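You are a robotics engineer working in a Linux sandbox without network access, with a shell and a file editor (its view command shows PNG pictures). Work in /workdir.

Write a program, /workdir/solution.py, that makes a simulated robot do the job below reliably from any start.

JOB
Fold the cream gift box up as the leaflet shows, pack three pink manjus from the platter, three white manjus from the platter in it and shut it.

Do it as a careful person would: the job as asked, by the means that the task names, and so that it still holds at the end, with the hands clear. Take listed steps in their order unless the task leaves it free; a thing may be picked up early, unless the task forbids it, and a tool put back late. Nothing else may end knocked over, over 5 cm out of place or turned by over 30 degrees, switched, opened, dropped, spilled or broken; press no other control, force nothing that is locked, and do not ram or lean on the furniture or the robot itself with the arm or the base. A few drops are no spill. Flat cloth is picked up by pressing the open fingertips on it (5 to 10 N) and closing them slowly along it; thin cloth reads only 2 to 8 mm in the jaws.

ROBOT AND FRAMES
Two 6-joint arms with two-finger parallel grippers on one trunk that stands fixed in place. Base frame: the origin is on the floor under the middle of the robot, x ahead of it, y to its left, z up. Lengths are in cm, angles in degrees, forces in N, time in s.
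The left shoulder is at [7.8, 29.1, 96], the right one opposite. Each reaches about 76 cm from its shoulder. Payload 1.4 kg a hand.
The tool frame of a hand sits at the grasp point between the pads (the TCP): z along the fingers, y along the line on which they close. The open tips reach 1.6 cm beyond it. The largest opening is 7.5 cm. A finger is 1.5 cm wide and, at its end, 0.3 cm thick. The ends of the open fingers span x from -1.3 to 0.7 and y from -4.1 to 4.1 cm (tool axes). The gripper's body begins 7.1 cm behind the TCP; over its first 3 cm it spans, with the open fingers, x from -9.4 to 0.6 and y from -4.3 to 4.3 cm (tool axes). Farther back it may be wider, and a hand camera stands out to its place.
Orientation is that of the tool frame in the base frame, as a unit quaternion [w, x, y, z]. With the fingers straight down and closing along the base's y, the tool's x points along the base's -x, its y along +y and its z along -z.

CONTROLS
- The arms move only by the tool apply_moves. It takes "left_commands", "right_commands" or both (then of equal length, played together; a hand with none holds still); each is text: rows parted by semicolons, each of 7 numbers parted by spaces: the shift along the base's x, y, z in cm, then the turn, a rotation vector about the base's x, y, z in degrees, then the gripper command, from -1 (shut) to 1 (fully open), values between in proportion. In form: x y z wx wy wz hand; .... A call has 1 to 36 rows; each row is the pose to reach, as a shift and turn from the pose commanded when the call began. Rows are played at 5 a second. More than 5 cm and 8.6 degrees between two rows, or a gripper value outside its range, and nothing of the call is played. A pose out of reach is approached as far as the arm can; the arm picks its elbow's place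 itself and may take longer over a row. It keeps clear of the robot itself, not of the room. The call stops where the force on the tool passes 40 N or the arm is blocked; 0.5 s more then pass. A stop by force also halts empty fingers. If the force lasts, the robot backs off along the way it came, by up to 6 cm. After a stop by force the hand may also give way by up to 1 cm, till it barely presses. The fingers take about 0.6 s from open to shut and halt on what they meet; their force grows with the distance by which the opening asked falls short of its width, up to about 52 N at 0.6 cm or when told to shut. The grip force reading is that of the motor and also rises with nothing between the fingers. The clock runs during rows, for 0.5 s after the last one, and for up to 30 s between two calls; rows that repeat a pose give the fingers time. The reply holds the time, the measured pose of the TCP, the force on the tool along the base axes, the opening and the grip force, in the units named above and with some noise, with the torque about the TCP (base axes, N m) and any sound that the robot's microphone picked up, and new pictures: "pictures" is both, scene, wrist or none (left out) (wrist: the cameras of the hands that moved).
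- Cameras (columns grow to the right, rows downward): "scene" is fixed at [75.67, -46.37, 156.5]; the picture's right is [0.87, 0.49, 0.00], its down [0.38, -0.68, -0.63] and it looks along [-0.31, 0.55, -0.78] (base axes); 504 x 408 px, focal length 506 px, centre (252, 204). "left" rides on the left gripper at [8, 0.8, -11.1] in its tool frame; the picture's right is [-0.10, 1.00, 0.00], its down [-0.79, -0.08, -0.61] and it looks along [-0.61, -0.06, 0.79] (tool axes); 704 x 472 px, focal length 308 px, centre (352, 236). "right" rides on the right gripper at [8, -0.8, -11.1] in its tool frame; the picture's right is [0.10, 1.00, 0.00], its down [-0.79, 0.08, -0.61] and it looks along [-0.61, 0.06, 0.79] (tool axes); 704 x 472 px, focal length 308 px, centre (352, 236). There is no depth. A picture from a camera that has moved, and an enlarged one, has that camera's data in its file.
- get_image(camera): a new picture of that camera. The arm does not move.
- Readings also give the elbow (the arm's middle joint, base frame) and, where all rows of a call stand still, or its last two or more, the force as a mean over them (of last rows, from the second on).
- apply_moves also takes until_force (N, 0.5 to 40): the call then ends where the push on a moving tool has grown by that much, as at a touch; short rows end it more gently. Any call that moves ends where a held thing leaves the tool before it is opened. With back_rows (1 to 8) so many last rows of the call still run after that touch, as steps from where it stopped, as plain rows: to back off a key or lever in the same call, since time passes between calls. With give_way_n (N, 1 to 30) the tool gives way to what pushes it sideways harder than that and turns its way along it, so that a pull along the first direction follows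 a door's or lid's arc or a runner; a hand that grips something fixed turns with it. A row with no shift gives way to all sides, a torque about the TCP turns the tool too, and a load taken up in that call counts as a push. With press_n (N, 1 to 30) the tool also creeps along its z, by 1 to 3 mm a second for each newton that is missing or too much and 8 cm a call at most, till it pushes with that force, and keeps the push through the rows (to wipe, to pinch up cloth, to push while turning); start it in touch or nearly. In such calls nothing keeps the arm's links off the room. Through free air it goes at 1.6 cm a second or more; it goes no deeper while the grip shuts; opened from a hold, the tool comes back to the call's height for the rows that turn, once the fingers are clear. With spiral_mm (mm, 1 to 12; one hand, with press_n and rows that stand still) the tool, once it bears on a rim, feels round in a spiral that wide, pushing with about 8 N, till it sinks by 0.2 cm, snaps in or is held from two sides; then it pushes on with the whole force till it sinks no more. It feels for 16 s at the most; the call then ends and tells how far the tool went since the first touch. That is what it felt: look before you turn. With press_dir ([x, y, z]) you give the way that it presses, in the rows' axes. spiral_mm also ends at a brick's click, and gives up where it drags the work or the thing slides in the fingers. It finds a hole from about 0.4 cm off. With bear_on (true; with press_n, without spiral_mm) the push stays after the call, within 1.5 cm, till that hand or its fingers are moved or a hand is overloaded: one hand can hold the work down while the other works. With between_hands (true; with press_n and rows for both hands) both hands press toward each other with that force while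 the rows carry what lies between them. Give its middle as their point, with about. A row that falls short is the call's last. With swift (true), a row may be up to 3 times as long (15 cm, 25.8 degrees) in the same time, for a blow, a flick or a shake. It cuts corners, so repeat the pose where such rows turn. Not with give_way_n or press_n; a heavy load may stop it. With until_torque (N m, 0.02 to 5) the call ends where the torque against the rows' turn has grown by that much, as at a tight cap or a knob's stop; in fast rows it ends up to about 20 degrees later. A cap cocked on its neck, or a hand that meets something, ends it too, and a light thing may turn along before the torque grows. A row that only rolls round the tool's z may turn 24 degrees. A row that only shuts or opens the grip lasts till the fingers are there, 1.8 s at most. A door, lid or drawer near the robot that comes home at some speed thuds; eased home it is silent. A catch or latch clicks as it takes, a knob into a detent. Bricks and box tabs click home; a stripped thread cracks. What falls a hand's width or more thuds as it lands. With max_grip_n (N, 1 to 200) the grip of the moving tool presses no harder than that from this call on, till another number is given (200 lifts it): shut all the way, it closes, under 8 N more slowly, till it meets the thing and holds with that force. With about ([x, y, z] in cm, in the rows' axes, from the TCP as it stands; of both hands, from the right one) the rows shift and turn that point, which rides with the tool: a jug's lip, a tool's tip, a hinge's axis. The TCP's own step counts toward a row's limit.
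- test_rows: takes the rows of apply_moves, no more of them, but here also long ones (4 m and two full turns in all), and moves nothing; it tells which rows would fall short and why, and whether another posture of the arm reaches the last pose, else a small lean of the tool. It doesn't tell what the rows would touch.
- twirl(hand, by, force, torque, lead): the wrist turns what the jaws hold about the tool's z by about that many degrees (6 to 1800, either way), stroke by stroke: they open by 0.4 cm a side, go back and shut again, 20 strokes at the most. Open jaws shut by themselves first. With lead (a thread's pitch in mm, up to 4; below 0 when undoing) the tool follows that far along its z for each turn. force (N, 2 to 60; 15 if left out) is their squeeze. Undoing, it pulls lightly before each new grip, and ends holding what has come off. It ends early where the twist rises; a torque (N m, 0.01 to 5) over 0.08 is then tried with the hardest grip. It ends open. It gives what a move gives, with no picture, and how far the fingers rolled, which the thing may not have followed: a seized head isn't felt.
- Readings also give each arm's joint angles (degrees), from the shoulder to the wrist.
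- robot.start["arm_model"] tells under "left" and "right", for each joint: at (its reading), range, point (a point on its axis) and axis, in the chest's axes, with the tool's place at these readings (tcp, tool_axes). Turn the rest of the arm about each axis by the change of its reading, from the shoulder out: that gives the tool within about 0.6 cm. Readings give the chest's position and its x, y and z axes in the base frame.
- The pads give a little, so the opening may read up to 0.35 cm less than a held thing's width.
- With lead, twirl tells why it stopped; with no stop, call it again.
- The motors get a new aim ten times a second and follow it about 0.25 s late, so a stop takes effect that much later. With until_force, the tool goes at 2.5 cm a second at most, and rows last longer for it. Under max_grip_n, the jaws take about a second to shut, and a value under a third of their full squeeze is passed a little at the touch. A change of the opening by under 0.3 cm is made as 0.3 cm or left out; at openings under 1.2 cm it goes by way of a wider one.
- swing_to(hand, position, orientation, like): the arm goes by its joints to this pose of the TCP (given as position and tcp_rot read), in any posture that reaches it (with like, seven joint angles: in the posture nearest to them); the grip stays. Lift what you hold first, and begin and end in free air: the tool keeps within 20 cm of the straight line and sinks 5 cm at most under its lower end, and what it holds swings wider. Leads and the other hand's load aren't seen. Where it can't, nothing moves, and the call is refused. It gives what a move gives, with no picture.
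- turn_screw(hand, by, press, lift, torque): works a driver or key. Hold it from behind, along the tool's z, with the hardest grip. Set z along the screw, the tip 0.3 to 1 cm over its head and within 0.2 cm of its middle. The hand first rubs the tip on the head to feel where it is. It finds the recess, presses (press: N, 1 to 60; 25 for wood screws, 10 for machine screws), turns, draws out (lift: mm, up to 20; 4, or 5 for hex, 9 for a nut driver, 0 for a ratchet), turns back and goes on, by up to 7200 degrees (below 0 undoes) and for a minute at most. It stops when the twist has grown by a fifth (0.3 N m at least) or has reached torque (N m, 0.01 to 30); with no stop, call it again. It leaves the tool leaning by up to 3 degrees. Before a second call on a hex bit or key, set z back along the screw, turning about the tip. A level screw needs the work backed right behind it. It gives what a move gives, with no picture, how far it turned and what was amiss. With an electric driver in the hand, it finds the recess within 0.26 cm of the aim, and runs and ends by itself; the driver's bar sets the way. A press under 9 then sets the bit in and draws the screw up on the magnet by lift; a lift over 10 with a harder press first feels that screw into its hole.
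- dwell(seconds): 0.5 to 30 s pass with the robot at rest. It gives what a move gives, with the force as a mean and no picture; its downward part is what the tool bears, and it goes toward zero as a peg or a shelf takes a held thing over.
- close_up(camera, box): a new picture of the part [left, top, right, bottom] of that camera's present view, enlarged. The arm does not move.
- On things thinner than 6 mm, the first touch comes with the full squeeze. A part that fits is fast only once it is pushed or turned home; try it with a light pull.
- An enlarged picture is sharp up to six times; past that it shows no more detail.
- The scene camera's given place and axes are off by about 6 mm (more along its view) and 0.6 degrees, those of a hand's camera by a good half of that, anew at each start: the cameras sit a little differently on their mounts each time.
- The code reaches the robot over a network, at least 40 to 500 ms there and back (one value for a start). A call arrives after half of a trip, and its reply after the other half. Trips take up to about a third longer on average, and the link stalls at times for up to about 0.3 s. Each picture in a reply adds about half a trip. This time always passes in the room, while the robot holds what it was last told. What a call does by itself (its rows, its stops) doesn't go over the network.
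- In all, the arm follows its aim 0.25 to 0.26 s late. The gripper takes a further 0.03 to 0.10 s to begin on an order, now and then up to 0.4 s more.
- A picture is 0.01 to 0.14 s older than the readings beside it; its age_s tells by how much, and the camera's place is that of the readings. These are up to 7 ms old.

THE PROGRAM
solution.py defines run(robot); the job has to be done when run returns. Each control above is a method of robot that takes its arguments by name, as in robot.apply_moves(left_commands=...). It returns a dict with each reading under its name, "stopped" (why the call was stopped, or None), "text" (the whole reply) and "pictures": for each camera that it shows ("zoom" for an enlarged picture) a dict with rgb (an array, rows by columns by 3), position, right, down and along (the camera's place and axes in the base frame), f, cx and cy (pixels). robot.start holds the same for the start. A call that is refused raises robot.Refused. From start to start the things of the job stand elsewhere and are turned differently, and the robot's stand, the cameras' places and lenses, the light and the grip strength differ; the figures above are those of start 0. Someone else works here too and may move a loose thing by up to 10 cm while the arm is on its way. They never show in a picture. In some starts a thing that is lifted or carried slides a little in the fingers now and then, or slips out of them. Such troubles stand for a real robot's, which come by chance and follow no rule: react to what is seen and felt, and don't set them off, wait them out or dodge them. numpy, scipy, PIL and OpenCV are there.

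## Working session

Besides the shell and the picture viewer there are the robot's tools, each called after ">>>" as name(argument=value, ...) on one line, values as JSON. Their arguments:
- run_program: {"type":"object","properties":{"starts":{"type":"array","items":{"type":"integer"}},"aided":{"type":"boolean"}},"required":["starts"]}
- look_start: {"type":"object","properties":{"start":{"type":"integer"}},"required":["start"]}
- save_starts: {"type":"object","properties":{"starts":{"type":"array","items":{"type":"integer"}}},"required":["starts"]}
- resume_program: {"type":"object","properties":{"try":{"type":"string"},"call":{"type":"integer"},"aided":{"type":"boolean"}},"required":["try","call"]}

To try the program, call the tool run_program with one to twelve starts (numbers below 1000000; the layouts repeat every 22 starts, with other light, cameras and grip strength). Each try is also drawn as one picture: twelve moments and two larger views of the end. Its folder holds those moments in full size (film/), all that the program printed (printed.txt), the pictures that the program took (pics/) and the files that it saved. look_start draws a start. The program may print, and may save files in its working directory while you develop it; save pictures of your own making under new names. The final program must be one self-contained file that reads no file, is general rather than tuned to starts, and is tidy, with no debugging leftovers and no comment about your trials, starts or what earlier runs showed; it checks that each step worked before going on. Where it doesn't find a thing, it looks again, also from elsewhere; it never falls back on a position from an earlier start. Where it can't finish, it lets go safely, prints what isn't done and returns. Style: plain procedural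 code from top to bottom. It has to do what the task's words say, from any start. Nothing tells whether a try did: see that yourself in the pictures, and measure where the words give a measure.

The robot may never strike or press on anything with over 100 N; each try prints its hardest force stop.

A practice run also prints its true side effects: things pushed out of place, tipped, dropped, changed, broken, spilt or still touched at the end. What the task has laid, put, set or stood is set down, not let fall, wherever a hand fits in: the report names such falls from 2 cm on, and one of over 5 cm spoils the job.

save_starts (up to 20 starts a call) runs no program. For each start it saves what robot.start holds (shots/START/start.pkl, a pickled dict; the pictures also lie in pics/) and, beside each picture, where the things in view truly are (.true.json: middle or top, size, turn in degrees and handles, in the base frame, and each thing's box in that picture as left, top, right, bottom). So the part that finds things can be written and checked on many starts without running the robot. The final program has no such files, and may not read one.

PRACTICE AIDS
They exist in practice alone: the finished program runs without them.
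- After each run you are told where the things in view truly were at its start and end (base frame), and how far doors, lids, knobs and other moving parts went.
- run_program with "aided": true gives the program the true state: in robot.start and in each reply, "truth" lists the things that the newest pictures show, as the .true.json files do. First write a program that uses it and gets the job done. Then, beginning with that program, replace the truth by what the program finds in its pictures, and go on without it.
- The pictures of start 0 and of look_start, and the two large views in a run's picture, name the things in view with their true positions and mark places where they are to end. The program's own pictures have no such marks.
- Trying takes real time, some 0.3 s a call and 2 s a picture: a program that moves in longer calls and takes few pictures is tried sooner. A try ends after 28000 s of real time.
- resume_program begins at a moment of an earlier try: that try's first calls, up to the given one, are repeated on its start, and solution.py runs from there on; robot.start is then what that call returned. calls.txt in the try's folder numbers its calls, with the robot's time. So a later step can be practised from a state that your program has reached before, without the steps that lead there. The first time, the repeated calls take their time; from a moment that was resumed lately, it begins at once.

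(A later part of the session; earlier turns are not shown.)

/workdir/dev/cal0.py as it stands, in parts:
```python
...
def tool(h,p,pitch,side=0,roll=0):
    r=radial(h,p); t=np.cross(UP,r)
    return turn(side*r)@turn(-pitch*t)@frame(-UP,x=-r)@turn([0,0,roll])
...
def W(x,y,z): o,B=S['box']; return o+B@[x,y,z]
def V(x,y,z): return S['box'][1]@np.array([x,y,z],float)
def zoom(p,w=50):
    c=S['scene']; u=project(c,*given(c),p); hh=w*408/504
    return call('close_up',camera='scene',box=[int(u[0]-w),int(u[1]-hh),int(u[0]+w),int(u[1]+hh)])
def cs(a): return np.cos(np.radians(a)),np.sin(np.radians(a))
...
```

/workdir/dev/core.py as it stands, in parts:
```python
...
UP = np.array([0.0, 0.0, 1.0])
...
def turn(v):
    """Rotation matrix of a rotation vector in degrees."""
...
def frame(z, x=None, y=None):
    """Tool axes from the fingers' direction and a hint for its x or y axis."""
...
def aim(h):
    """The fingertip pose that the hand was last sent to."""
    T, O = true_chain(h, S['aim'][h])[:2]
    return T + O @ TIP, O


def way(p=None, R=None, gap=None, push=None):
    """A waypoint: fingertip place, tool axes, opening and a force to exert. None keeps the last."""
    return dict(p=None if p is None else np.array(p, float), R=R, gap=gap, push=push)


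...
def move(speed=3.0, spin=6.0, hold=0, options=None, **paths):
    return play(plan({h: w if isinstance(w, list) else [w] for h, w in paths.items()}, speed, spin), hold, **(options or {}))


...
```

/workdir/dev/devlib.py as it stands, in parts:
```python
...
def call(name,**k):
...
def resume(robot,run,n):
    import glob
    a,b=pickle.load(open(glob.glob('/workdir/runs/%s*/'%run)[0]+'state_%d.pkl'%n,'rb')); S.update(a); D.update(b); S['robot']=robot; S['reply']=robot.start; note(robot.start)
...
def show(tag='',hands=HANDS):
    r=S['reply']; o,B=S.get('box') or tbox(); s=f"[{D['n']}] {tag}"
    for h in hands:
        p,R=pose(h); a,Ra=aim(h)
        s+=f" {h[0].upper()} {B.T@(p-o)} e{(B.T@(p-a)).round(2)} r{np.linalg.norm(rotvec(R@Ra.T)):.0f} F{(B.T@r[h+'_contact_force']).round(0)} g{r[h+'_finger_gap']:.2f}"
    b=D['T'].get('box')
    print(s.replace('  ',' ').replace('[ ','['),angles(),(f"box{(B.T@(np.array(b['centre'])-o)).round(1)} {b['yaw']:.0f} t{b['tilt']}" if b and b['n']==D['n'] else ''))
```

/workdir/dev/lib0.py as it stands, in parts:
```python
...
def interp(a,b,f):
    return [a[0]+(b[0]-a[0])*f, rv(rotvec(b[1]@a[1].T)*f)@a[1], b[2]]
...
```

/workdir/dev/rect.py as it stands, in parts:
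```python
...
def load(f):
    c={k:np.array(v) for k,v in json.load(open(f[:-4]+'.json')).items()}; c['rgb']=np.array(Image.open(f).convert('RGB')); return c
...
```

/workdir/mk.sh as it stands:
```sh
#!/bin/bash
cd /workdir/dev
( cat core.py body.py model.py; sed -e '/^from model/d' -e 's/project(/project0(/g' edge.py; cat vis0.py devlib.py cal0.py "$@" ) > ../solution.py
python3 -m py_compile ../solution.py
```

```bash
cd /workdir
cat > /tmp/l.py <<'E'
import json,numpy as np
for k in range(22):
    T=json.load(open(f'shots/{k}/pics/000_scene.true.json'))['things']
    b=[t for t in T if t['name']=='cream gift box'][0]; m=np.array([t['centre'] for t in T if 'manju' in t['name']])
    c=np.array(b['centre'][:2]); p=m.mean(0)[:2]; Tt=np.array([[.7071,-.7071],[.7071,.7071]])
    print(k,c,b['yaw'],'platter',p.round(1),len(m),'box in table frame',(Tt@(c-p)).round(1),'dL %.0f dR %.0f'%(np.linalg.norm(c-[7.8,29.1]),np.linalg.norm(c-[7.8,-29.1])), 'edge dist from origin %.1f'%((Tt@p)[1]-24))
E
python3 /tmp/l.py; python3 -c "
import pickle;s=pickle.load(open('shots/0/start.pkl','rb'));m=s['arm_model']['left']
for k in m: print(k,m[k])"
```

```text
0 [40.8 15.8] -46.0 platter [60.5 -7.4] 6 box in table frame [-30.3   2.5] dL 36 dR 56 edge dist from origin 13.5
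1 [37.8 17.5] -50.0 platter [56.9 -3.9] 6 box in table frame [-28.6   1.6] dL 32 dR 55 edge dist from origin 13.5
2 [43.3 12.2] -40.0 platter [ 64. -11.] 6 box in table frame [-31.    1.7] dL 39 dR 54 edge dist from origin 13.5
3 [44. 18.] -45.0 platter [64.  -3.9] 6 box in table frame [-29.6   1.3] dL 38 dR 59 edge dist from origin 18.5
4 [34.5 21.4] -49.0 platter [56.9 -3.9] 6 box in table frame [-33.7   2. ] dL 28 dR 57 edge dist from origin 13.5
5 [41.8 12.5] -42.0 platter [ 64.  -10.9] 6 box in table frame [-32.3   0.9] dL 38 dR 54 edge dist from origin 13.5
6 [32.2 23.3] -54.0 platter [53.4 -0.3] 6 box in table frame [-31.7   1.7] dL 25 dR 58 edge dist from origin 13.5
7 [33.8 19.6] -45.0 platter [53.4 -0.3] 6 box in table frame [-28.    0.3] dL 28 dR 55 edge dist from origin 13.5
8 [44.1 11.7] -50.0 platter [ 64.  -10.9] 6 box in table frame [-30.1   2. ] dL 40 dR 55 edge dist from origin 13.5
9 [37.3 16.7] -44.0 platter [56.9 -3.9] 6 box in table frame [-28.4   0.7] dL 32 dR 54 edge dist from origin 13.5
10 [39.4 16.1] -50.0 platter [60.5 -7.4] 6 box in table frame [-31.5   1.7] dL 34 dR 55 edge dist from origin 13.5
11 [37.5 18.6] -45.0 platter [56.9 -3.9] 6 box in table frame [-29.6   2.2] dL 32 dR 56 edge dist from origin 13.5
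12 [38.2 17.8] -44.0 platter [56.9 -3.9] 6 box in table frame [-28.6   2.1] dL 32 dR 56 edge dist from origin 13.5
13 [38.2 16. ] -45.0 platter [56.9 -3.9] 6 box in table frame [-27.3   0.8] dL 33 dR 54 edge dist from origin 13.5
14 [40.8 12.5] -45.0 platter [60.5 -7.4] 6 box in table frame [-28.    0.2] dL 37 dR 53 edge dist from origin 13.5
15 [40.  15.5] -39.0 platter [60.5 -7.4] 6 box in table frame [-30.7   1.7] dL 35 dR 55 edge dist from origin 13.5
16 [43.3 13.4] -60.0 platter [ 64.  -10.9] 6 box in table frame [-31.8   2.6] dL 39 dR 55 edge dist from origin 13.5
17 [41.7 12.7] -48.0 platter [60.5 -7.4] 6 box in table frame [-27.5   1. ] dL 38 dR 54 edge dist from origin 13.5
18 [43.9 28.3] -43.0 platter [64.   3.2] 6 box in table frame [-31.9   3.5] dL 36 dR 68 edge dist from origin 23.5
19 [42.4 12.1] -45.0 platter [60.5 -7.4] 6 box in table frame [-26.6   1. ] dL 39 dR 54 edge dist from origin 13.5
20 [35.5 28.2] -33.0 platter [56.9  3.2] 6 box in table frame [-32.8   2.5] dL 28 dR 64 edge dist from origin 18.5
21 [37.3 26.3] -56.0 platter [56.9  3.2] 6 box in table frame [-30.2   2.5] dL 30 dR 63 edge dist from origin 18.5
at [27.62, 10.28, 0.0, 82.9, 86.12, 89.62, 27.38]
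range [[-148.0, 173.0], [-88.0, 118.0], [0.0, 0.0], [2.0, 175.0], [-88.0, 88.0], [2.0, 178.0], [-118.0, 118.0]]
point [[6.0, 30.0, -4.09], [7.77, 29.07, 0.0], [7.77, 29.07, 0.0], [11.95, 26.89, 25.98], [33.92, 15.39, 30.61], [37.5, 13.52, 23.25], [34.02, 15.31, 19.68]]
axis [[0.0, 0.0, -1.0], [0.4636, 0.886, 0.0], [0.0, 0.0, 0.0], [0.4636, 0.886, 0.0], [0.4636, 0.886, 0.0], [0.886, -0.4636, 0.0121], [-0.0076, 0.0115, 0.9999]]
slides [False, False, False, False, False, False, False]
tcp [29.72, 15.18, 6.54]
tool_axes [[-1.0, 0.0042, -0.0077], [0.0043, 0.9999, -0.0114], [0.0076, -0.0115, -0.9999]]
```

View /workdir/runs/020_start0/film.png

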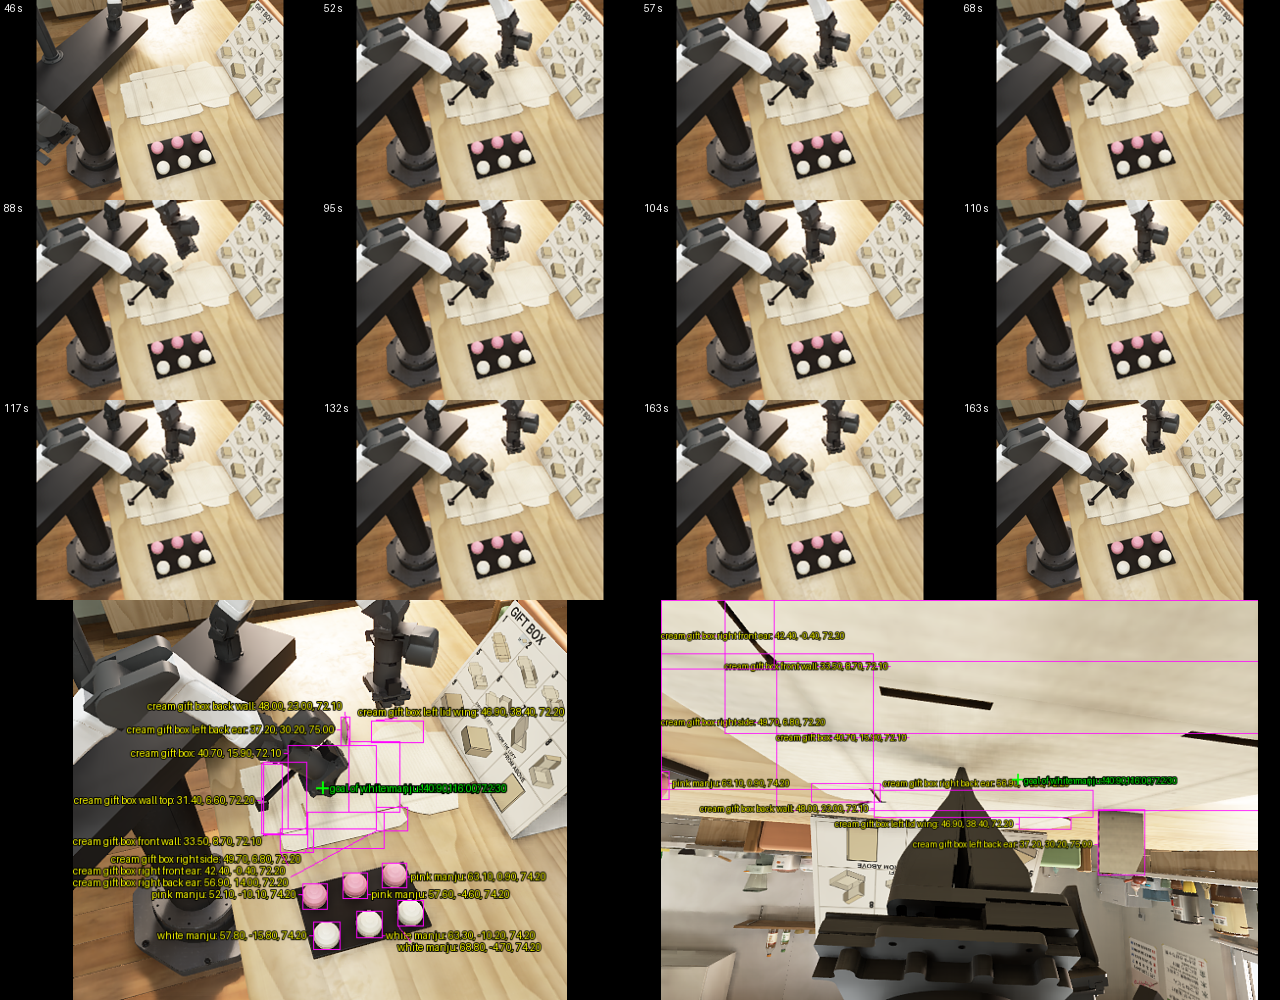

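```bash
cd /workdir; cat > dev/f1.py <<'E'

# ---------------------------------------------------------------- folding (first version)
def flap(hinge, out, up=(0, 0, 1)):
    """A flap as hinge point, direction when flat, and the direction it first moves in (box frame)."""
    return W(*hinge), V(*out), V(*up)

def along(f, a):
    c, s = cs(a)
    return c * f[1] + s * f[2], c * f[2] - s * f[1]

def press(h, p, R, force=13):
    move(**{h: [way(p + 5 * UP, R, 0), way(p + 0.7 * UP)]})
    move(speed=0.5, **{h: way(p + 0.3 * UP, push=-force * UP)})

def lift(h, f, length, R, top=50, squeeze=4.0, gap=6.0, lead=1.0, follow=0.5, log=True):
    axis = np.cross(f[1], f[2])
    R = turn(-6 * axis) @ R
    pad = np.array([0, np.sign(R[:, 1] @ f[1]) * gap / 2, 0])
    edge = f[0] + length * f[1] - 0.15 * UP
    move(**{h: [way(edge + f[1] + 3 * UP - R @ pad, R, gap), way(edge + f[1] + 0.6 * UP - R @ pad)]})
    move(speed=0.5, **{h: [way(edge + 0.8 * f[1] - R @ pad, push=-2.5 * UP), way(edge - R @ pad, push=-2.5 * UP - squeeze * f[1])]}); show('in', [h])
    path = []
    for a in [0] + list(range(5, top + 1, 5)):
        r, t = along(f, a)
        Ra = turn(follow * a * axis) @ R
        path.append(way(f[0] + length * r - 0.15 * t - Ra @ pad, Ra, push=(0.3 + lead * a / 30) * t - squeeze * r))
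    for w in (path[:3], path[3:7], path[7:]):
        move(speed=0.6, **{h: w}); show('lift', [h])
    move(speed=1.0, **{h: way(f[0] + (length + 1.5) * f[1] + 2.5 * UP - R @ pad, R, push=np.zeros(3))}); show('off', [h])

def sweep(f, length, first, last, half=0.5, depth=1.2):
    pts = []
    for a in list(np.arange(first, last, 8.0)) + [last]:
        r, t = along(f, a)
        if a <= 90: pts.append(f[0] + length * r + (half + 0.15) * f[1] - depth * f[2])
        else: pts.append(f[0] + (length - depth) * r - (0.15 + (half - 0.2) * t @ -f[1]) * t)
    return pts

def fold_over(h, f, length, R, first=20, last=166, force=2.0):
    pts = sweep(f, length, first, last)
    move(speed=1.0, **{h: [way(pts[0] + f[1] + 1.5 * f[2], R, 0), way(pts[0] + 0.5 * f[1])]})
    angles_ = list(np.arange(first, last, 8.0)) + [last]
    path = [way(p, push=force * a / 160 * along(f, a)[1]) for p, a in zip(pts, angles_)]
    move(speed=0.8, **{h: path[:10]}); show('90', [h])
    move(speed=0.8, hold=1, **{h: path[10:]}); show('over', [h])
    move(speed=1.0, **{h: [way(p, push=np.zeros(3)) for p in pts[:7:-2]] + [way(pts[8] + 0.5 * f[1] + 4 * UP)]}); show('back', [h])
E
cat > dev/e5.py <<'E'
def run(robot):
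    resume(robot,'010',24)
    Rl=frame(-UP,x=V(0,-1,0))
    move(left=way(W(-16,2,8),Rl),right=way(W(6,0,10),tool('right',W(4,0,0),35,side=15)))
    press('right',W(5,0,0),tool('right',W(4,0,0),35,side=15)); show()
    f=flap((-10.15,2,0.15),(-1,0,0))
    lift('left',f,5.05,Rl)
    fold_over('left',f,5.05,turn(V(0,-10,0))@Rl)
    zoom(W(-10,0,0),50)
    move(right=[way(push=np.zeros(3)),way(W(8,-3,6)),way(W(16,-6.5,6),frame(V(0,0.2,-1),x=V(0,-1,0)))],left=[way(),way(W(-8,2,10)),way(W(-4,2,10),tool('left',W(0,0,0),15))])
    press('left',W(-4,0,0),tool('left',W(0,0,0),15)); show()
    f=flap((10.15,-6,0.15),(1,0,0)); Rr=frame(V(0,0.2,-1),x=V(0,-1,0))
    lift('right',f,5.05,Rr,follow=0.3)
    fold_over('right',f,5.05,turn(V(0,15,0))@frame(V(0,0.4,-1),x=V(0,-1,0)))
    zoom(W(0,0,0),90); call('dwell',seconds=5); show()
E
./mk.sh f1.py e5.py; cd dev; python3 dry.py 0
```

```text
  !! call 46 {'arms': -0.2}
dry ok 53
```

```bash
cd /workdir; sed -i "s/press('left',W(-4,0,0),tool('left',W(0,0,0),15))/press('left',W(-4,3,0),tool('left',W(0,0,0),22))/" dev/e5.py; ./mk.sh f1.py e5.py; cd dev; python3 dry.py 0
```

```text
dry ok 53
```

>>> resume_program(try="010_start0", call=24, aided=true)

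```text
start 0: the program ran to its end; ended at 113 s after 29 calls; force stops 0; side effects: bun box is still touched; picture: runs/021_start0/film.png
truly, at the start (base frame, cm): cream gift box middle [40.8, 15.8, 72.1], turned -46.0 degrees; pink manju middle [63.1, 0.9, 74.2], turned -45.0 degrees; cream gift box inside top [40.9, 16.0, 72.3], turned -46.0 degrees; pink manju middle [57.6, -4.6, 74.2], turned -45.0 degrees; pink manju middle [52.1, -10.1, 74.2], turned -45.0 degrees; white manju middle [57.8, -15.8, 74.2], turned -45.0 degrees; white manju middle [63.3, -10.2, 74.2], turned -45.0 degrees; white manju middle [68.8, -4.7, 74.2], turned -45.0 degrees; cream gift box left front ear middle [24.6, 17.9, 72.1], turned to -0.0 degrees (shut 90.0, open 0.0); cream gift box front wall middle [33.4, 8.8, 72.1], turned to -0.0 degrees (shut 90.0, open 0.0); cream gift box wall top middle [31.3, 6.8, 72.1], turned to -0.0 degrees (shut 90.0, open 0.0); cream gift box left side middle [32.0, 25.0, 72.1], turned to 0.0 degrees (shut 90.0, open 0.0); cream gift box inner wall middle [29.3, 4.8, 72.1], turned to -0.0 degrees (shut 90.0, open 0.0); cream gift box right front ear middle [42.2, -0.4, 72.1], turned to -0.0 degrees (shut 90.0, open 0.0); cream gift box left back ear middle [39.3, 32.1, 72.1], turned to 0.0 degrees (shut 90.0, open 0.0); cream gift box back wall middle [48.2, 22.9, 72.1], turned to -0.0 degrees (shut 90.0, open 0.0)
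truly, at the end (base frame, cm): cream gift box middle [40.7, 15.9, 72.1], turned -47.0 degrees; pink manju middle [63.1, 0.9, 74.2], turned -45.0 degrees; cream gift box inside top [40.8, 16.0, 72.3], turned -47.0 degrees; pink manju middle [57.6, -4.6, 74.2], turned -45.0 degrees; pink manju middle [52.1, -10.1, 74.2], turned -45.0 degrees; white manju middle [57.8, -15.8, 74.2], turned -45.0 degrees; white manju middle [63.3, -10.2, 74.2], turned -45.0 degrees; white manju middle [68.8, -4.7, 74.2], turned -45.0 degrees; cream gift box left side middle [32.0, 25.2, 72.2], turned to 0.1 degrees (shut 90.0, open 0.0); cream gift box back wall middle [48.1, 22.9, 72.1], turned to 0.0 degrees (shut 90.0, open 0.0); cream gift box right front ear middle [41.9, -0.4, 72.2], turned to 0.0 degrees (shut 90.0, open 0.0); cream gift box left back ear middle [39.4, 32.1, 72.2], turned to 0.0 degrees (shut 90.0, open 0.0); cream gift box right side middle [49.4, 6.6, 72.2], turned to 0.2 degrees (shut 90.0, open 0.0); cream gift box front wall middle [33.2, 8.9, 72.2], turned to 0.0 degrees (shut 90.0, open 0.0); cream gift box left front ear middle [24.5, 18.2, 72.2], turned to 0.0 degrees (shut 90.0, open 0.0); cream gift box wall top middle [31.1, 6.9, 72.2], turned to -0.0 degrees (shut 90.0, open 0.0)
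truly, parts that move: cream gift box left front ear turns from 90 (shut) to 0 (open) degrees: -0 at the start, -0 to -0 on the way, 0 at the end; cream gift box front wall turns from 90 (shut) to 0 (open) degrees: -0 at the start, -0 to -0 on the way, 0 at the end; cream gift box wall top turns from 90 (shut) to 0 (open) degrees: -0 at the start, -0 to -0 on the way, -0 at the end; cream gift box left side turns from 90 (shut) to 0 (open) degrees: 0 at the start, 0 to 7.5 on the way, 0.1 at the end; cream gift box inner wall turns from 90 (shut) to 0 (open) degrees: -0 at the start, -0 to -0 on the way, -0 at the end; cream gift box right front ear turns from 90 (shut) to 0 (open) degrees: -0 at the start, -0 to -0 on the way, 0 at the end; cream gift box left back ear turns from 90 (shut) to 0 (open) degrees: 0 at the start, 0 to 0 on the way, 0 at the end; cream gift box back wall turns from 90 (shut) to 0 (open) degrees: -0 at the start, -0 to -0 on the way, 0 at the end
 -1.] g6.05 lfe=0 fw=0 wt=-0 ls=8 rfe=0 lbe=0 bw=0 rs=0 box[-0.1  0.1  0.1] -46 t0
[31] lift L [-8.5  2.82 1.99] e[3.14 0.82 -0.08] r7 F[-2. -1. 1.] g6.01 fw=0 wt=-0 ls=0 rfe=0 lbe=0 bw=0 rs=0 rbe=0 box[-0.1  0.1  0.1] -46 t0
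[32] lift L [-7.39 2.82 2.34] e[3.28 0.82 -0.6 ] r8 F[-3. -1. 1.] g6.01 fw=0 wt=-0 ls=0 rfe=0 lbe=0 bw=0 rs=0 rbe=0 box[-0.1  0.1  0.1] -46 t0
[33] off L [-13.58  1.9  3.01] e[0.13 -0.1  0.04] r1 F[1. 0. -1.] g6.01 lfe=0 fw=0 wt=-0 ls=0 rfe=0 lbe=0 bw=0 rs=0 box[-0.1  0.1  0.1] -46 t0
[35] 90 L [-9.62 2.11 4.11] e[0.84 0.12 0.09] r2 F[-2. -1. 1.] g0.00 fw=0 wt=-0 ls=0 rfe=0 lbe=0 bw=0 rs=0 rbe=0 box[-0.1  0.1  0.1] -46 t0
[36] over L [-6.4  1.84 1.01] e[0.06 -0.16 -0.29] r1 F[-1. -1. 0.] g0.00 lfe=0 fw=0 wt=-0 ls=0 rfe=0 lbe=0 bw=0 rs=0 box[-0.1  0.1  0.1] -46 t0
[37] back L [-11.67  1.84  8.13] e[0.16 -0.16 0.16] r1 F[1. 0. -2.] g0.00 fw=0 wt=-0 ls=0 rfe=0 lbe=0 bw=0 rs=0 rbe=0 box[-0.1  0.1  0.1] -46 t0
[41] L [-4.26 2.82 0.13] e[-0.26 -0.18 -0.17] r1 F[0. 1. 15.] g0.00 R [15.96 -6.57 5.89] e[-0.04 -0.07 -0.11] r0 F[-1. -3. 0.] g0.00 lfe=0 fw=0 wt=-0 ls=0 rfe=0 lbe=0 bw=0 rs=0 box[-0.1  0.1  0.1] -46 t0
[43] in R [12.36 -5.98 0.44] e[0.14 0.02 0.13] r0 F[5. 3. 4.] g5.98 lfe=0 fw=0 wt=-0 ls=0 rfe=0 lbe=0 bw=0 rs=0 box[-0.1  0.1  0.1] -46 t0
[44] lift R [12.13 -6.03 0.51] e[-0.02 -0.03 -0.53] r0 F[4. -0. -2.] g5.98 lfe=0 fw=0 wt=-0 ls=0 rfe=0 lbe=0 bw=0 rs=2 box[-0.1  0.1  0.1] -46 t0
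[45] lift R [8.83 -6.52 1.55] e[-2.77 -0.52 -0.84] r4 F[-0. 2. -1.] g5.94 fw=0 wt=-0 ls=0 iw=-0 rfe=0 lbe=0 bw=0 rs=0 box[-0.1 -0.   0.1] -47 t0
[46] lift R [7.98 -6.48 2.71] e[-2.57 -0.48 -0.75] r5 F[2. 3. -1.] g5.94 fw=0 wt=-0 ls=0 iw=-0 rfe=0 lbe=0 bw=0 rs=0 box[-0.1 -0.   0.1] -47 t0
[47] off R [13.62 -6.1  3.04] e[-0.09 -0.1  0.08] r0 F[-1. -5. 0.] g5.94 lfe=0 fw=0 wt=-0 ls=0 rfe=0 lbe=0 bw=0 rs=0 box[-0.1 -0.   0.1] -47 t0
[49] 90 R [9.91 -6.19 3.84] e[-0.56 -0.19 -0.18] r1 F[1. 3. -1.] g0.00 fw=0 wt=-0 ls=0 iw=-0 rfe=0 lbe=0 bw=0 rs=0 box[-0.1 -0.   0.1] -47 t0
[50] over R [6.3 -6.85 0.52] e[-0.17 -0.85 -0.78] r2 F[1. 1. 1.] g0.00 fw=0 wt=-0 ls=0 iw=-0 rfe=0 lbe=0 bw=0 rs=0 box[-0.1 -0.   0.1] -47 t0
[51] back R [11.69 -6.12 7.68] e[-0.14 -0.12 -0.3 ] r1 F[-0. -0. -1.] g0.00 lfe=0 fw=0 wt=-0 ls=0 rfe=0 lbe=0 bw=0 rs=0 box[-0.1 -0.   0.1] -47 t0
[53] L [-4.33 2.76 0.15] e[-0.33 -0.24 -0.15] r2 F[-0. -0. 17.] g0.00 R [11.66 -6.09 7.77] e[-0.17 -0.09 -0.2 ] r0 F[-0. 1. -1.] g0.00 lfe=0 fw=0 wt=-0 ls=0 rfe=0 lbe=0 bw=0 rs=0 box[-0.1 -0.   0.1] -47 t0
```

```bash
cd /workdir; cat > dev/e5.py <<'E'
def lift2(h, f, length, R, other, top=40, squeeze=4.0, gap=6.0, t0=2, t1=3, follow=1.0, speed=1.5, lean=4):
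    axis = np.cross(f[1], f[2])
    R = turn(-lean * axis) @ R
    pad = np.array([0, np.sign(R[:, 1] @ f[1]) * gap / 2, 0])
    edge = f[0] + length * f[1] - 0.15 * UP
    move(**{h: [way(edge + f[1] + 3 * UP - R @ pad, R, gap), way(edge + f[1] + 0.6 * UP - R @ pad)]})
    move(speed=0.5, **{h: [way(edge + 0.8 * f[1] - R @ pad, push=-2.5 * UP), way(edge - R @ pad, push=-2.5 * UP - squeeze * f[1])],other:[way(),way(push=-16*UP+0.7*squeeze*f[1])]}); show('in', [h])
    path = []
    for a in list(range(5, top + 1, 5)):
        r, t = along(f, a)
        Ra = turn(follow * min(a,25) * axis) @ R
        path.append(way(f[0] + length * r - 0.15 * t - Ra @ pad, Ra, push=(t0 + (t1-t0) * min(a,20) / 20) * t - squeeze * r))
    move(speed=speed, **{h: path[:2]}); show('lift', [h])
    move(speed=speed, **{h: path[2:4]}); show('lift', [h])
    move(speed=speed, **{h: path[4:]}); show('lift', [h])
    move(speed=1.5, **{h: [way(aim(h)[0]+UP*2,push=np.zeros(3)),way(f[0] + (length + 1.5) * f[1] + 4 * UP - R @ pad, R)],other:way(push=-16*UP)}); show('off', [h])
def run(robot):
    resume(robot,'010',24)
    Rl=frame(-UP,x=V(0,-1,0))
    move(left=way(W(-16,2,8),Rl),right=way(W(6,0,10),tool('right',W(4,0,0),35,side=25)))
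    press('right',W(5,0,0),tool('right',W(4,0,0),35,side=25),16)
    f=flap((-10.15,0,0.15),(-1,0,0))
    lift2('left',f,5.05,Rl,'right',squeeze=10,follow=0.7,t0=2.5,t1=4)
E
./mk.sh f1.py e5.py; cd dev; python3 dry.py 0
```

```text
dry ok 33
```

>>> resume_program(try="010_start0", call=24, aided=true)

```text
start 0: the program ran to its end; ended at 65 s after 9 calls; force stops 0; side effects: bun box is still touched; picture: runs/022_start0/film.png
truly, at the start (base frame, cm): cream gift box middle [40.8, 15.8, 72.1], turned -46.0 degrees; pink manju middle [63.1, 0.9, 74.2], turned -45.0 degrees; cream gift box inside top [40.9, 16.0, 72.3], turned -46.0 degrees; pink manju middle [57.6, -4.6, 74.2], turned -45.0 degrees; pink manju middle [52.1, -10.1, 74.2], turned -45.0 degrees; white manju middle [57.8, -15.8, 74.2], turned -45.0 degrees; white manju middle [63.3, -10.2, 74.2], turned -45.0 degrees; white manju middle [68.8, -4.7, 74.2], turned -45.0 degrees; cream gift box left front ear middle [24.6, 17.9, 72.1], turned to -0.0 degrees (shut 90.0, open 0.0); cream gift box front wall middle [33.4, 8.8, 72.1], turned to -0.0 degrees (shut 90.0, open 0.0); cream gift box wall top middle [31.3, 6.8, 72.1], turned to -0.0 degrees (shut 90.0, open 0.0); cream gift box left side middle [32.0, 25.0, 72.1], turned to 0.0 degrees (shut 90.0, open 0.0); cream gift box inner wall middle [29.3, 4.8, 72.1], turned to -0.0 degrees (shut 90.0, open 0.0); cream gift box right front ear middle [42.2, -0.4, 72.1], turned to -0.0 degrees (shut 90.0, open 0.0); cream gift box left back ear middle [39.3, 32.1, 72.1], turned to 0.0 degrees (shut 90.0, open 0.0); cream gift box back wall middle [48.2, 22.9, 72.1], turned to -0.0 degrees (shut 90.0, open 0.0)
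truly, at the end (base frame, cm): cream gift box middle [40.8, 15.8, 72.1], turned -46.0 degrees; pink manju middle [63.1, 0.9, 74.2], turned -45.0 degrees; cream gift box inside top [40.9, 16.0, 72.3], turned -46.0 degrees; pink manju middle [57.6, -4.6, 74.2], turned -45.0 degrees; pink manju middle [52.1, -10.1, 74.2], turned -45.0 degrees; white manju middle [57.8, -15.8, 74.2], turned -45.0 degrees; white manju middle [63.3, -10.2, 74.2], turned -45.0 degrees; white manju middle [68.8, -4.7, 74.2], turned -45.0 degrees; cream gift box left side middle [32.1, 25.0, 72.8], turned to 13.5 degrees (shut 90.0, open 0.0); cream gift box right side middle [49.6, 6.7, 72.2], turned to 0.0 degrees (shut 90.0, open 0.0); cream gift box front wall middle [33.4, 8.8, 72.2], turned to 0.0 degrees (shut 90.0, open 0.0); cream gift box right front ear middle [42.2, -0.4, 72.2], turned to 0.0 degrees (shut 90.0, open 0.0); cream gift box left back ear middle [39.4, 32.0, 72.7], turned to 0.0 degrees (shut 90.0, open 0.0); cream gift box back wall middle [48.2, 22.9, 72.1], turned to 0.0 degrees (shut 90.0, open 0.0); cream gift box wall top middle [31.3, 6.8, 72.2], turned to -0.0 degrees (shut 90.0, open 0.0); cream gift box right back ear middle [56.9, 13.7, 72.2], turned to 0.0 degrees (shut 90.0, open 0.0)
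truly, parts that move: cream gift box left front ear turns from 90 (shut) to 0 (open) degrees: -0 at the start, -0 to -0 on the way, 0 at the end; cream gift box front wall turns from 90 (shut) to 0 (open) degrees: -0 at the start, -0 to -0 on the way, 0 at the end; cream gift box wall top turns from 90 (shut) to 0 (open) degrees: -0 at the start, -0 to -0 on the way, -0 at the end; cream gift box left side turns from 90 (shut) to 0 (open) degrees: 0 at the start, 0 to 36.7 on the way, 13.5 at the end; cream gift box inner wall turns from 90 (shut) to 0 (open) degrees: -0 at the start, -0 to -0 on the way, -0 at the end; cream gift box right front ear turns from 90 (shut) to 0 (open) degrees: -0 at the start, -0 to -0 on the way, 0 at the end; cream gift box left back ear turns from 90 (shut) to 0 (open) degrees: 0 at the start, 0 to 0 on the way, 0 at the end; cream gift box back wall turns from 90 (shut) to 0 (open) degrees: -0 at the start, -0 to -0 on the way, 0 at the end
[29] in L [-11.85  0.29  0.24] e[0.36 0.29 0.04] r1 F[-9. -1. 1.] g6.09 lfe=0 fw=0 wt=-0 ls=0 rfe=0 lbe=0 bw=0 rs=0 box[0.  0.  0.1] -46 t0
[30] lift L [-11.8  0.31  0.61] e[0.36 0.31 -0.12] r2 F[-12. -1. -1.] g6.09 lfe=0 fw=0 wt=-0 ls=8 rfe=0 lbe=0 bw=0 rs=0 box[0.  0.  0.1] -46 t0
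[31] lift L [-11.76  0.31  0.85] e[0.23 0.31 -0.37] r2 F[-13. -0. -0.] g6.09 lfe=0 fw=0 wt=-0 ls=16 rfe=0 lbe=0 bw=0 rs=0 box[0.  0.  0.1] -46 t0
[32] lift L [-10.93  0.35  2.33] e[0.27 0.35 -0.25] r2 F[-12. -0.  2.] g6.09 lfe=0 fw=0 wt=-0 ls=37 rfe=0 lbe=0 bw=0 rs=0 box[0.  0.  0.1] -46 t0
[33] off L [-13.62  0.02  4.54] e[0.09 0.02 0.18] r1 F[1. 1. -1.] g6.01 lfe=0 fw=0 wt=-0 ls=14 rfe=0 lbe=0 bw=0 rs=0 box[0.  0.  0.1] -46 t0
```

```bash
cd /workdir; python3 - <<'E'
s=open('dev/f1.py').read()
a=s.index('def lift('); b=s.index('def sweep(')
s=s[:a]+'''def lift(h, f, length, R, other, top=60, squeeze=10.0, gap=6.0, t0=2.5, t1=4, follow=0.7, speed=1.5, lean=4, hold=16):
    axis = np.cross(f[1], f[2])
    R = turn(-lean * axis) @ R
    pad = np.array([0, np.sign(R[:, 1] @ f[1]) * gap / 2, 0])
    edge = f[0] + length * f[1] - 0.15 * UP
    move(**{h: [way(edge + f[1] + 3 * UP - R @ pad, R, gap), way(edge + f[1] + 0.6 * UP - R @ pad)]})
    move(speed=0.5, **{h: [way(edge + 0.8 * f[1] - R @ pad, push=-2.5 * UP), way(edge - R @ pad, push=-2.5 * UP - squeeze * f[1])],other:[way(),way(push=-hold*UP+0.7*squeeze*f[1])]}); show('in', [h])
    path = []; back=[]
    for a in list(range(5, top + 1, 5)):
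        r, t = along(f, a)
        Ra = turn(follow * min(a,25) * axis) @ R
        push=(t0 + (t1-t0) * min(a,20) / 20) * t - squeeze * np.interp(a,[30,60],[1,0.4]) * r
        path.append(way(f[0] + length * r - 0.15 * t - Ra @ pad, Ra, push=push)); back.append(way(push=-hold*UP-0.7*(push-push[2]*UP)))
    move(speed=speed, **{h: path,other:back}); show('lift', [h])
    move(speed=1.0, **{h: [way(aim(h)[0]+f[1]*1.0-0.5*UP,push=np.zeros(3)),way(f[0] + (length + 1.5) * f[1] + 2.5 * UP - R @ pad, R)],other:way(push=-hold*UP)}); show('off', [h])

'''+s[b:]
s=s.replace("last=166, force=2.0):","last=166, force=8.0):").replace("force * a / 160 * along(f, a)[1]","force * (0.3+0.7*a / 160) * along(f, a)[1]")
open('dev/f1.py','w').write(s)
E
cat > dev/e5.py <<'E'
def run(robot):
    resume(robot,'010',24)
    Rl=frame(-UP,x=V(0,-1,0))
    move(left=way(W(-16,2,8),Rl),right=way(W(6,0,10),tool('right',W(4,0,0),35,side=25)))
    press('right',W(5,0,0),tool('right',W(4,0,0),35,side=25),16)
    f=flap((-10.15,0,0.15),(-1,0,0))
    lift('left',f,5.05,Rl,'right')
    fold_over('left',f,5.05,turn(V(0,-10,0))@Rl)
    move(right=[way(push=np.zeros(3)),way(W(8,-3,6)),way(W(16,-6.5,6),frame(V(0,0.2,-1),x=V(0,-1,0)))],left=[way(),way(W(-8,2,10)),way(W(-4,2,10),tool('left',W(0,0,0),15))])
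    press('left',W(-4,1,0),tool('left',W(0,0,0),25),16); show()
    f=flap((10.15,-5,0.15),(1,0,0)); Rr=frame(V(0,0.2,-1),x=V(0,-1,0))
    lift('right',f,5.05,Rr,'left',follow=0.4)
    fold_over('right',f,5.05,turn(V(0,15,0))@frame(V(0,0.4,-1),x=V(0,-1,0)))
    zoom(W(0,0,0),90); call('dwell',seconds=5); show()
E
./mk.sh f1.py e5.py; cd dev; python3 dry.py 0
```

```text
dry ok 48
```

>>> resume_program(try="010_start0", call=24, aided=true)

```text
start 0: the program ran to its end; ended at 114 s after 24 calls; force stops 0; side effects: bun box is still touched; picture: runs/023_start0/film.png
truly, at the start (base frame, cm): cream gift box middle [40.8, 15.8, 72.1], turned -46.0 degrees; pink manju middle [63.1, 0.9, 74.2], turned -45.0 degrees; cream gift box inside top [40.9, 16.0, 72.3], turned -46.0 degrees; pink manju middle [57.6, -4.6, 74.2], turned -45.0 degrees; pink manju middle [52.1, -10.1, 74.2], turned -45.0 degrees; white manju middle [57.8, -15.8, 74.2], turned -45.0 degrees; white manju middle [63.3, -10.2, 74.2], turned -45.0 degrees; white manju middle [68.8, -4.7, 74.2], turned -45.0 degrees; cream gift box left front ear middle [24.6, 17.9, 72.1], turned to -0.0 degrees (shut 90.0, open 0.0); cream gift box front wall middle [33.4, 8.8, 72.1], turned to -0.0 degrees (shut 90.0, open 0.0); cream gift box wall top middle [31.3, 6.8, 72.1], turned to -0.0 degrees (shut 90.0, open 0.0); cream gift box left side middle [32.0, 25.0, 72.1], turned to 0.0 degrees (shut 90.0, open 0.0); cream gift box inner wall middle [29.3, 4.8, 72.1], turned to -0.0 degrees (shut 90.0, open 0.0); cream gift box right front ear middle [42.2, -0.4, 72.1], turned to -0.0 degrees (shut 90.0, open 0.0); cream gift box left back ear middle [39.3, 32.1, 72.1], turned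 to 0.0 degrees (shut 90.0, open 0.0); cream gift box back wall middle [48.2, 22.9, 72.1], turned to -0.0 degrees (shut 90.0, open 0.0)
truly, at the end (base frame, cm): cream gift box middle [40.6, 15.9, 72.1], turned -47.0 degrees; pink manju middle [63.1, 0.9, 74.2], turned -45.0 degrees; cream gift box inside top [40.8, 16.0, 72.3], turned -47.0 degrees; pink manju middle [57.6, -4.6, 74.2], turned -45.0 degrees; pink manju middle [52.1, -10.1, 74.2], turned -45.0 degrees; white manju middle [57.8, -15.8, 74.2], turned -45.0 degrees; white manju middle [63.3, -10.2, 74.2], turned -45.0 degrees; white manju middle [68.8, -4.7, 74.2], turned -45.0 degrees; cream gift box left side middle [33.4, 23.6, 74.7], turned to 80.7 degrees (shut 90.0, open 0.0); cream gift box right front ear middle [41.8, -0.4, 72.3], turned to 0.0 degrees (shut 90.0, open 0.0); cream gift box right side middle [49.3, 6.6, 72.3], turned to 3.7 degrees (shut 90.0, open 0.0); cream gift box back wall middle [48.1, 22.9, 72.1], turned to 0.0 degrees (shut 90.0, open 0.0); cream gift box front wall middle [33.1, 8.9, 72.1], turned to -0.0 degrees (shut 90.0, open 0.0); cream gift box left back ear middle [40.1, 31.1, 74.5], turned to -19.7 degrees (shut 90.0, open 0.0); cream gift box left front ear middle [25.4, 17.5, 74.5], turned to -19.7 degrees (shut 90.0, open 0.0); cream gift box wall top middle [31.0, 7.0, 72.2], turned to 0.0 degrees (shut 90.0, open 0.0)
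truly, parts that move: cream gift box left front ear turns from 90 (shut) to 0 (open) degrees: -0 at the start, -30.4 to -0 on the way, -19.7 at the end; cream gift box front wall turns from 90 (shut) to 0 (open) degrees: -0 at the start, -0 to -0 on the way, -0 at the end; cream gift box wall top turns from 90 (shut) to 0 (open) degrees: -0 at the start, -0 to -0 on the way, 0 at the end; cream gift box left side turns from 90 (shut) to 0 (open) degrees: 0 at the start, 0 to 148 on the way, 80.7 at the end; cream gift box inner wall turns from 90 (shut) to 0 (open) degrees: -0 at the start, -0 to -0 on the way, -0 at the end; cream gift box right front ear turns from 90 (shut) to 0 (open) degrees: -0 at the start, -0 to -0 on the way, 0 at the end; cream gift box left back ear turns from 90 (shut) to 0 (open) degrees: 0 at the start, -30.4 to 0 on the way, -19.7 at the end; cream gift box back wall turns from 90 (shut) to 0 (open) degrees: -0 at the start, -0 to -0 on the way, 0 at the end
[29] in L [-11.85  0.29  0.24] e[0.36 0.29 0.04] r1 F[-9. -1. 1.] g6.09 lfe=0 fw=0 wt=-0 ls=0 rfe=0 lbe=0 bw=0 rs=0 box[0.  0.  0.1] -46 t0
[30] lift L [-5.54 0.81 3.62] e[4.35 0.81 -0.13] r9 F[-0. -0. -2.] g6.01 fw=0 wt=-0 ls=16 rfe=0 lbe=0 bw=0 rs=0 rbe=0 box[0.  0.  0.1] -46 t0
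[31] off L [-13.41 -0.12  2.98] e[0.3 -0.12 0.12] r1 F[2. 1. -2.] g6.01 lfe=0 fw=0 wt=-0 ls=16 rfe=0 lbe=0 bw=0 rs=0 box[0.  0.  0.1] -46 t0
[33] 90 L [-9.32 -0.02 4.34] e[1.15 -0.01 0.32] r2 F[-4. -2. 0.] g0.00 lfe=0 fw=0 wt=-0 ls=102 rfe=0 lbe=0 bw=0 rs=0 box[0.  0.  0.1] -46 t0
[34] over L [-6.68 0.05 2.19] e[-0.21 0.05 0.89] r1 F[-5. 0. 16.] g0.00 lfe=-30 fw=0 wt=-0 ls=148 rfe=0 lbe=-30 bw=0 rs=0 box[0.  0.  0.1] -46 t0
[35] back L [-11.69 -0.04  8.1 ] e[0.14 -0.04 0.13] r1 F[-1. -0. -1.] g0.00 lfe=-20 fw=0 wt=-0 ls=81 rfe=0 lbe=-20 bw=0 rs=0 box[0.  0.  0.1] -46 t0
[38] L [-4.42 -0.01 0.08] e[-0.42 -1.01 -0.22] r1 F[0. -0. 20.] g0.00 R [16.13 -6.59 6.07] e[0.13 -0.09 0.07] r0 F[1. -3. 0.] g0.00 lfe=-20 fw=0 wt=-0 ls=81 rfe=0 lbe=-20 bw=0 rs=0 box[-0.1  0.1  0.1] -46 t0
[40] in R [11.79 -5.23 0.48] e[-0.42 -0.23 0.27] r1 F[10. 3. 2.] g6.05 lfe=-20 fw=0 wt=-0 ls=81 rfe=0 lbe=-20 bw=0 rs=-0 box[-0.1  0.1  0.1] -46 t0
[41] lift R [7.08 -5.63 3.14] e[-2.74 -0.63 -1. ] r5 F[0. 3. -2.] g5.94 lfe=-20 fw=0 wt=-0 ls=81 rfe=0 lbe=-20 bw=0 rs=4 box[-0.2 -0.1  0.1] -47 t0
[42] off R [13.59 -5.15 2.85] e[-0.12 -0.15 -0. ] r0 F[-0. -6. -0.] g5.94 lfe=-20 fw=0 wt=-0 ls=81 rfe=0 lbe=-20 bw=0 rs=4 box[-0.2 -0.1  0.1] -47 t0
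[44] 90 R [6.86 -5.67 4.13] e[-3.61 -0.66 0.12] r6 F[0. 3. -1.] g0.00 lfe=-20 fw=0 wt=-0 ls=81 rfe=0 lbe=-20 bw=0 rs=4 box[-0.2 -0.1  0.1] -47 t0
[45] over R [4.96 -7.66 0.24] e[-1.51 -2.66 -1.06] r7 F[1. -2. 12.] g0.00 fw=-0 wt=0 ls=81 iw=-0 rfe=0 lbe=-20 bw=0 rs=4 box[-0.2 -0.1  0.1] -47 t0
[46] back R [11.68 -5.2  7.74] e[-0.14 -0.2 -0.23] r1 F[-1. 0. -1.] g0.00 lfe=-20 fw=-0 wt=0 ls=81 rfe=0 lbe=-20 bw=0 rs=4 box[-0.2 -0.1  0.1] -47 t0
[48] L [-4.48 0.08 0.06] e[-0.48 -0.92 -0.24] r2 F[-1. -0. 21.] g0.00 R [11.69 -5.12 7.88] e[-0.13 -0.12 -0.1 ] r0 F[-1. 0. -1.] g0.00 lfe=-20 fw=-0 wt=0 ls=81 rfe=0 lbe=-20 bw=0 rs=4 box[-0.2 -0.1  0.1] -47 t0
```

```bash
cd /workdir
cat > dev/e6.py <<'E'
def run(robot):
    resume(robot,'010',24)
    Rl=frame(-UP,x=V(-1,0,0))
    move(left=[way(W(-3,3,8),Rl,7.5),way(W(-3,3,1))])
    move(speed=0.5,left=way(W(-3,3,0.3),push=-6*UP)); show('',['left'])
    move(speed=0.8,left=way(W(-3,-3,0.3)),hold=2); show('y-6',['left'])
    move(speed=0.8,left=way(W(-6,-3,0.3)),hold=2); show('x-3',['left'])
    move(speed=0.8,spin=3,left=way(R=turn([0,0,20])@Rl),hold=2); show('rot',['left'])
    move(speed=0.5,left=way(push=-2*UP)); 
    move(speed=0.8,left=way(W(-3,-3,0.3)),hold=2); show('x+3',['left'])
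    move(speed=0.8,spin=3,left=way(R=Rl),hold=2); show('rot',['left'])
    move(speed=0.8,left=way(W(-3,-3,3),push=0*UP),hold=2); show('up',['left'])
E
./mk.sh f1.py e6.py; cd dev; python3 dry.py 0
```

```text
dry ok 33
```

>>> resume_program(try="010_start0", call=24, aided=true)

```text
start 0: the program ran to its end; ended at 67 s after 9 calls; force stops 0; side effects: none; picture: runs/024_start0/film.png
truly, at the start (base frame, cm): cream gift box middle [40.8, 15.8, 72.1], turned -46.0 degrees; pink manju middle [63.1, 0.9, 74.2], turned -45.0 degrees; cream gift box inside top [40.9, 16.0, 72.3], turned -46.0 degrees; pink manju middle [57.6, -4.6, 74.2], turned -45.0 degrees; pink manju middle [52.1, -10.1, 74.2], turned -45.0 degrees; white manju middle [57.8, -15.8, 74.2], turned -45.0 degrees; white manju middle [63.3, -10.2, 74.2], turned -45.0 degrees; white manju middle [68.8, -4.7, 74.2], turned -45.0 degrees; cream gift box left front ear middle [24.6, 17.9, 72.1], turned to -0.0 degrees (shut 90.0, open 0.0); cream gift box front wall middle [33.4, 8.8, 72.1], turned to -0.0 degrees (shut 90.0, open 0.0); cream gift box wall top middle [31.3, 6.8, 72.1], turned to -0.0 degrees (shut 90.0, open 0.0); cream gift box left side middle [32.0, 25.0, 72.1], turned to 0.0 degrees (shut 90.0, open 0.0); cream gift box inner wall middle [29.3, 4.8, 72.1], turned to -0.0 degrees (shut 90.0, open 0.0); cream gift box right front ear middle [42.2, -0.4, 72.1], turned to -0.0 degrees (shut 90.0, open 0.0); cream gift box left back ear middle [39.3, 32.1, 72.1], turned to 0.0 degrees (shut 90.0, open 0.0); cream gift box back wall middle [48.2, 22.9, 72.1], turned to -0.0 degrees (shut 90.0, open 0.0)
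truly, at the end (base frame, cm): cream gift box middle [37.4, 13.2, 72.2], turned -45.0 degrees; pink manju middle [63.1, 0.9, 74.2], turned -45.0 degrees; cream gift box inside top [37.5, 13.3, 72.3], turned -45.0 degrees; pink manju middle [57.6, -4.6, 74.2], turned -45.0 degrees; pink manju middle [52.1, -10.1, 74.2], turned -45.0 degrees; white manju middle [57.8, -15.8, 74.2], turned -45.0 degrees; white manju middle [63.3, -10.2, 74.2], turned -45.0 degrees; white manju middle [68.8, -4.7, 74.2], turned -45.0 degrees; cream gift box back wall middle [44.6, 20.5, 72.2], turned to -0.0 degrees (shut 90.0, open 0.0); cream gift box left side middle [28.3, 22.2, 72.2], turned to 0.0 degrees (shut 90.0, open 0.0); cream gift box front wall middle [30.1, 6.0, 72.2], turned to 0.0 degrees (shut 90.0, open 0.0); cream gift box left back ear middle [35.5, 29.4, 72.2], turned to 0.0 degrees (shut 90.0, open 0.0); cream gift box wall top middle [28.1, 3.9, 72.2], turned to -0.0 degrees (shut 90.0, open 0.0); cream gift box left front ear middle [21.1, 14.9, 72.2], turned to 0.0 degrees (shut 90.0, open 0.0); cream gift box right side middle [46.4, 4.2, 72.2], turned to 0.0 degrees (shut 90.0, open 0.0); cream gift box inner wall middle [26.1, 1.9, 72.2], turned to -0.0 degrees (shut 90.0, open 0.0)
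truly, parts that move: cream gift box left front ear turns from 90 (shut) to 0 (open) degrees: -0 at the start, -0 to -0 on the way, 0 at the end; cream gift box front wall turns from 90 (shut) to 0 (open) degrees: -0 at the start, -0 to -0 on the way, 0 at the end; cream gift box wall top turns from 90 (shut) to 0 (open) degrees: -0 at the start, -0 to -0 on the way, -0 at the end; cream gift box left side turns from 90 (shut) to 0 (open) degrees: 0 at the start, 0 to 0 on the way, 0 at the end; cream gift box inner wall turns from 90 (shut) to 0 (open) degrees: -0 at the start, -0 to -0 on the way, -0 at the end; cream gift box right front ear turns from 90 (shut) to 0 (open) degrees: -0 at the start, -0 to -0 on the way, -0 at the end; cream gift box left back ear turns from 90 (shut) to 0 (open) degrees: 0 at the start, 0 to 0 on the way, 0 at the end; cream gift box back wall turns from 90 (shut) to 0 (open) degrees: -0 at the start, -0 to -0 on the way, -0 at the end
[26] L [-3.37 2.59 0.05] e[-0.37 -0.41 -0.25] r1 F[0. -0. 5.] g7.48 lfe=-0 fw=-0 wt=-0 ls=0 lbe=0 bw=0 rs=0 l=-0 box[0.  0.  0.1] -46 t0
[27] y-6 L [-2.78 -2.4  0.27] e[0.22 0.6 -0.03] r1 F[1. 3. 4.] g7.48 lfe=0 fw=0 wt=0 ls=0 iw=0 lbe=0 bw=0 rs=0 box[ 0.1 -3.6  0.1] -45 t0
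[28] x-3 L [-4.78 -3.05 0.2 ] e[1.22 -0.05 -0.1 ] r4 F[2. -0. 2.] g7.50 lfe=0 fw=0 wt=0 ls=0 iw=0 lbe=0 bw=0 rs=0 box[-0.9 -4.1  0.1] -45 t0
[29] rot L [-4.76 -2.85 0.11] e[1.24 0.15 -0.19] r3 F[0. -1. 4.] g7.50 lfe=0 fw=0 wt=0 ls=0 iw=-0 lbe=0 bw=0 rs=0 box[-1.2 -4.1  0.1] -46 t0
[31] x+3 L [-3.69 -3.39 0.18] e[-0.69 -0.39 -0.12] r1 F[-1. -1. 1.] g7.50 lfe=0 fw=0 wt=0 ls=0 iw=-0 lbe=0 bw=-0 rs=0 box[-0.7 -4.3  0.2] -45 t0
[32] rot L [-3.61 -3.27 0.21] e[-0.61 -0.27 -0.09] r1 F[-1. 0. 0.] g7.50 lfe=0 fw=0 wt=0 ls=0 iw=-0 lbe=0 bw=-0 rs=0 box[-0.5 -4.3  0.1] -45 t0
[33] up L [-2.93 -3.05 3.05] e[0.07 -0.05 0.05] r1 F[-1. 1. -1.] g7.50 lfe=0 fw=0 wt=-0 ls=0 iw=-0 lbe=0 bw=-0 rs=0 box[-0.5 -4.3  0.2] -45 t0
```

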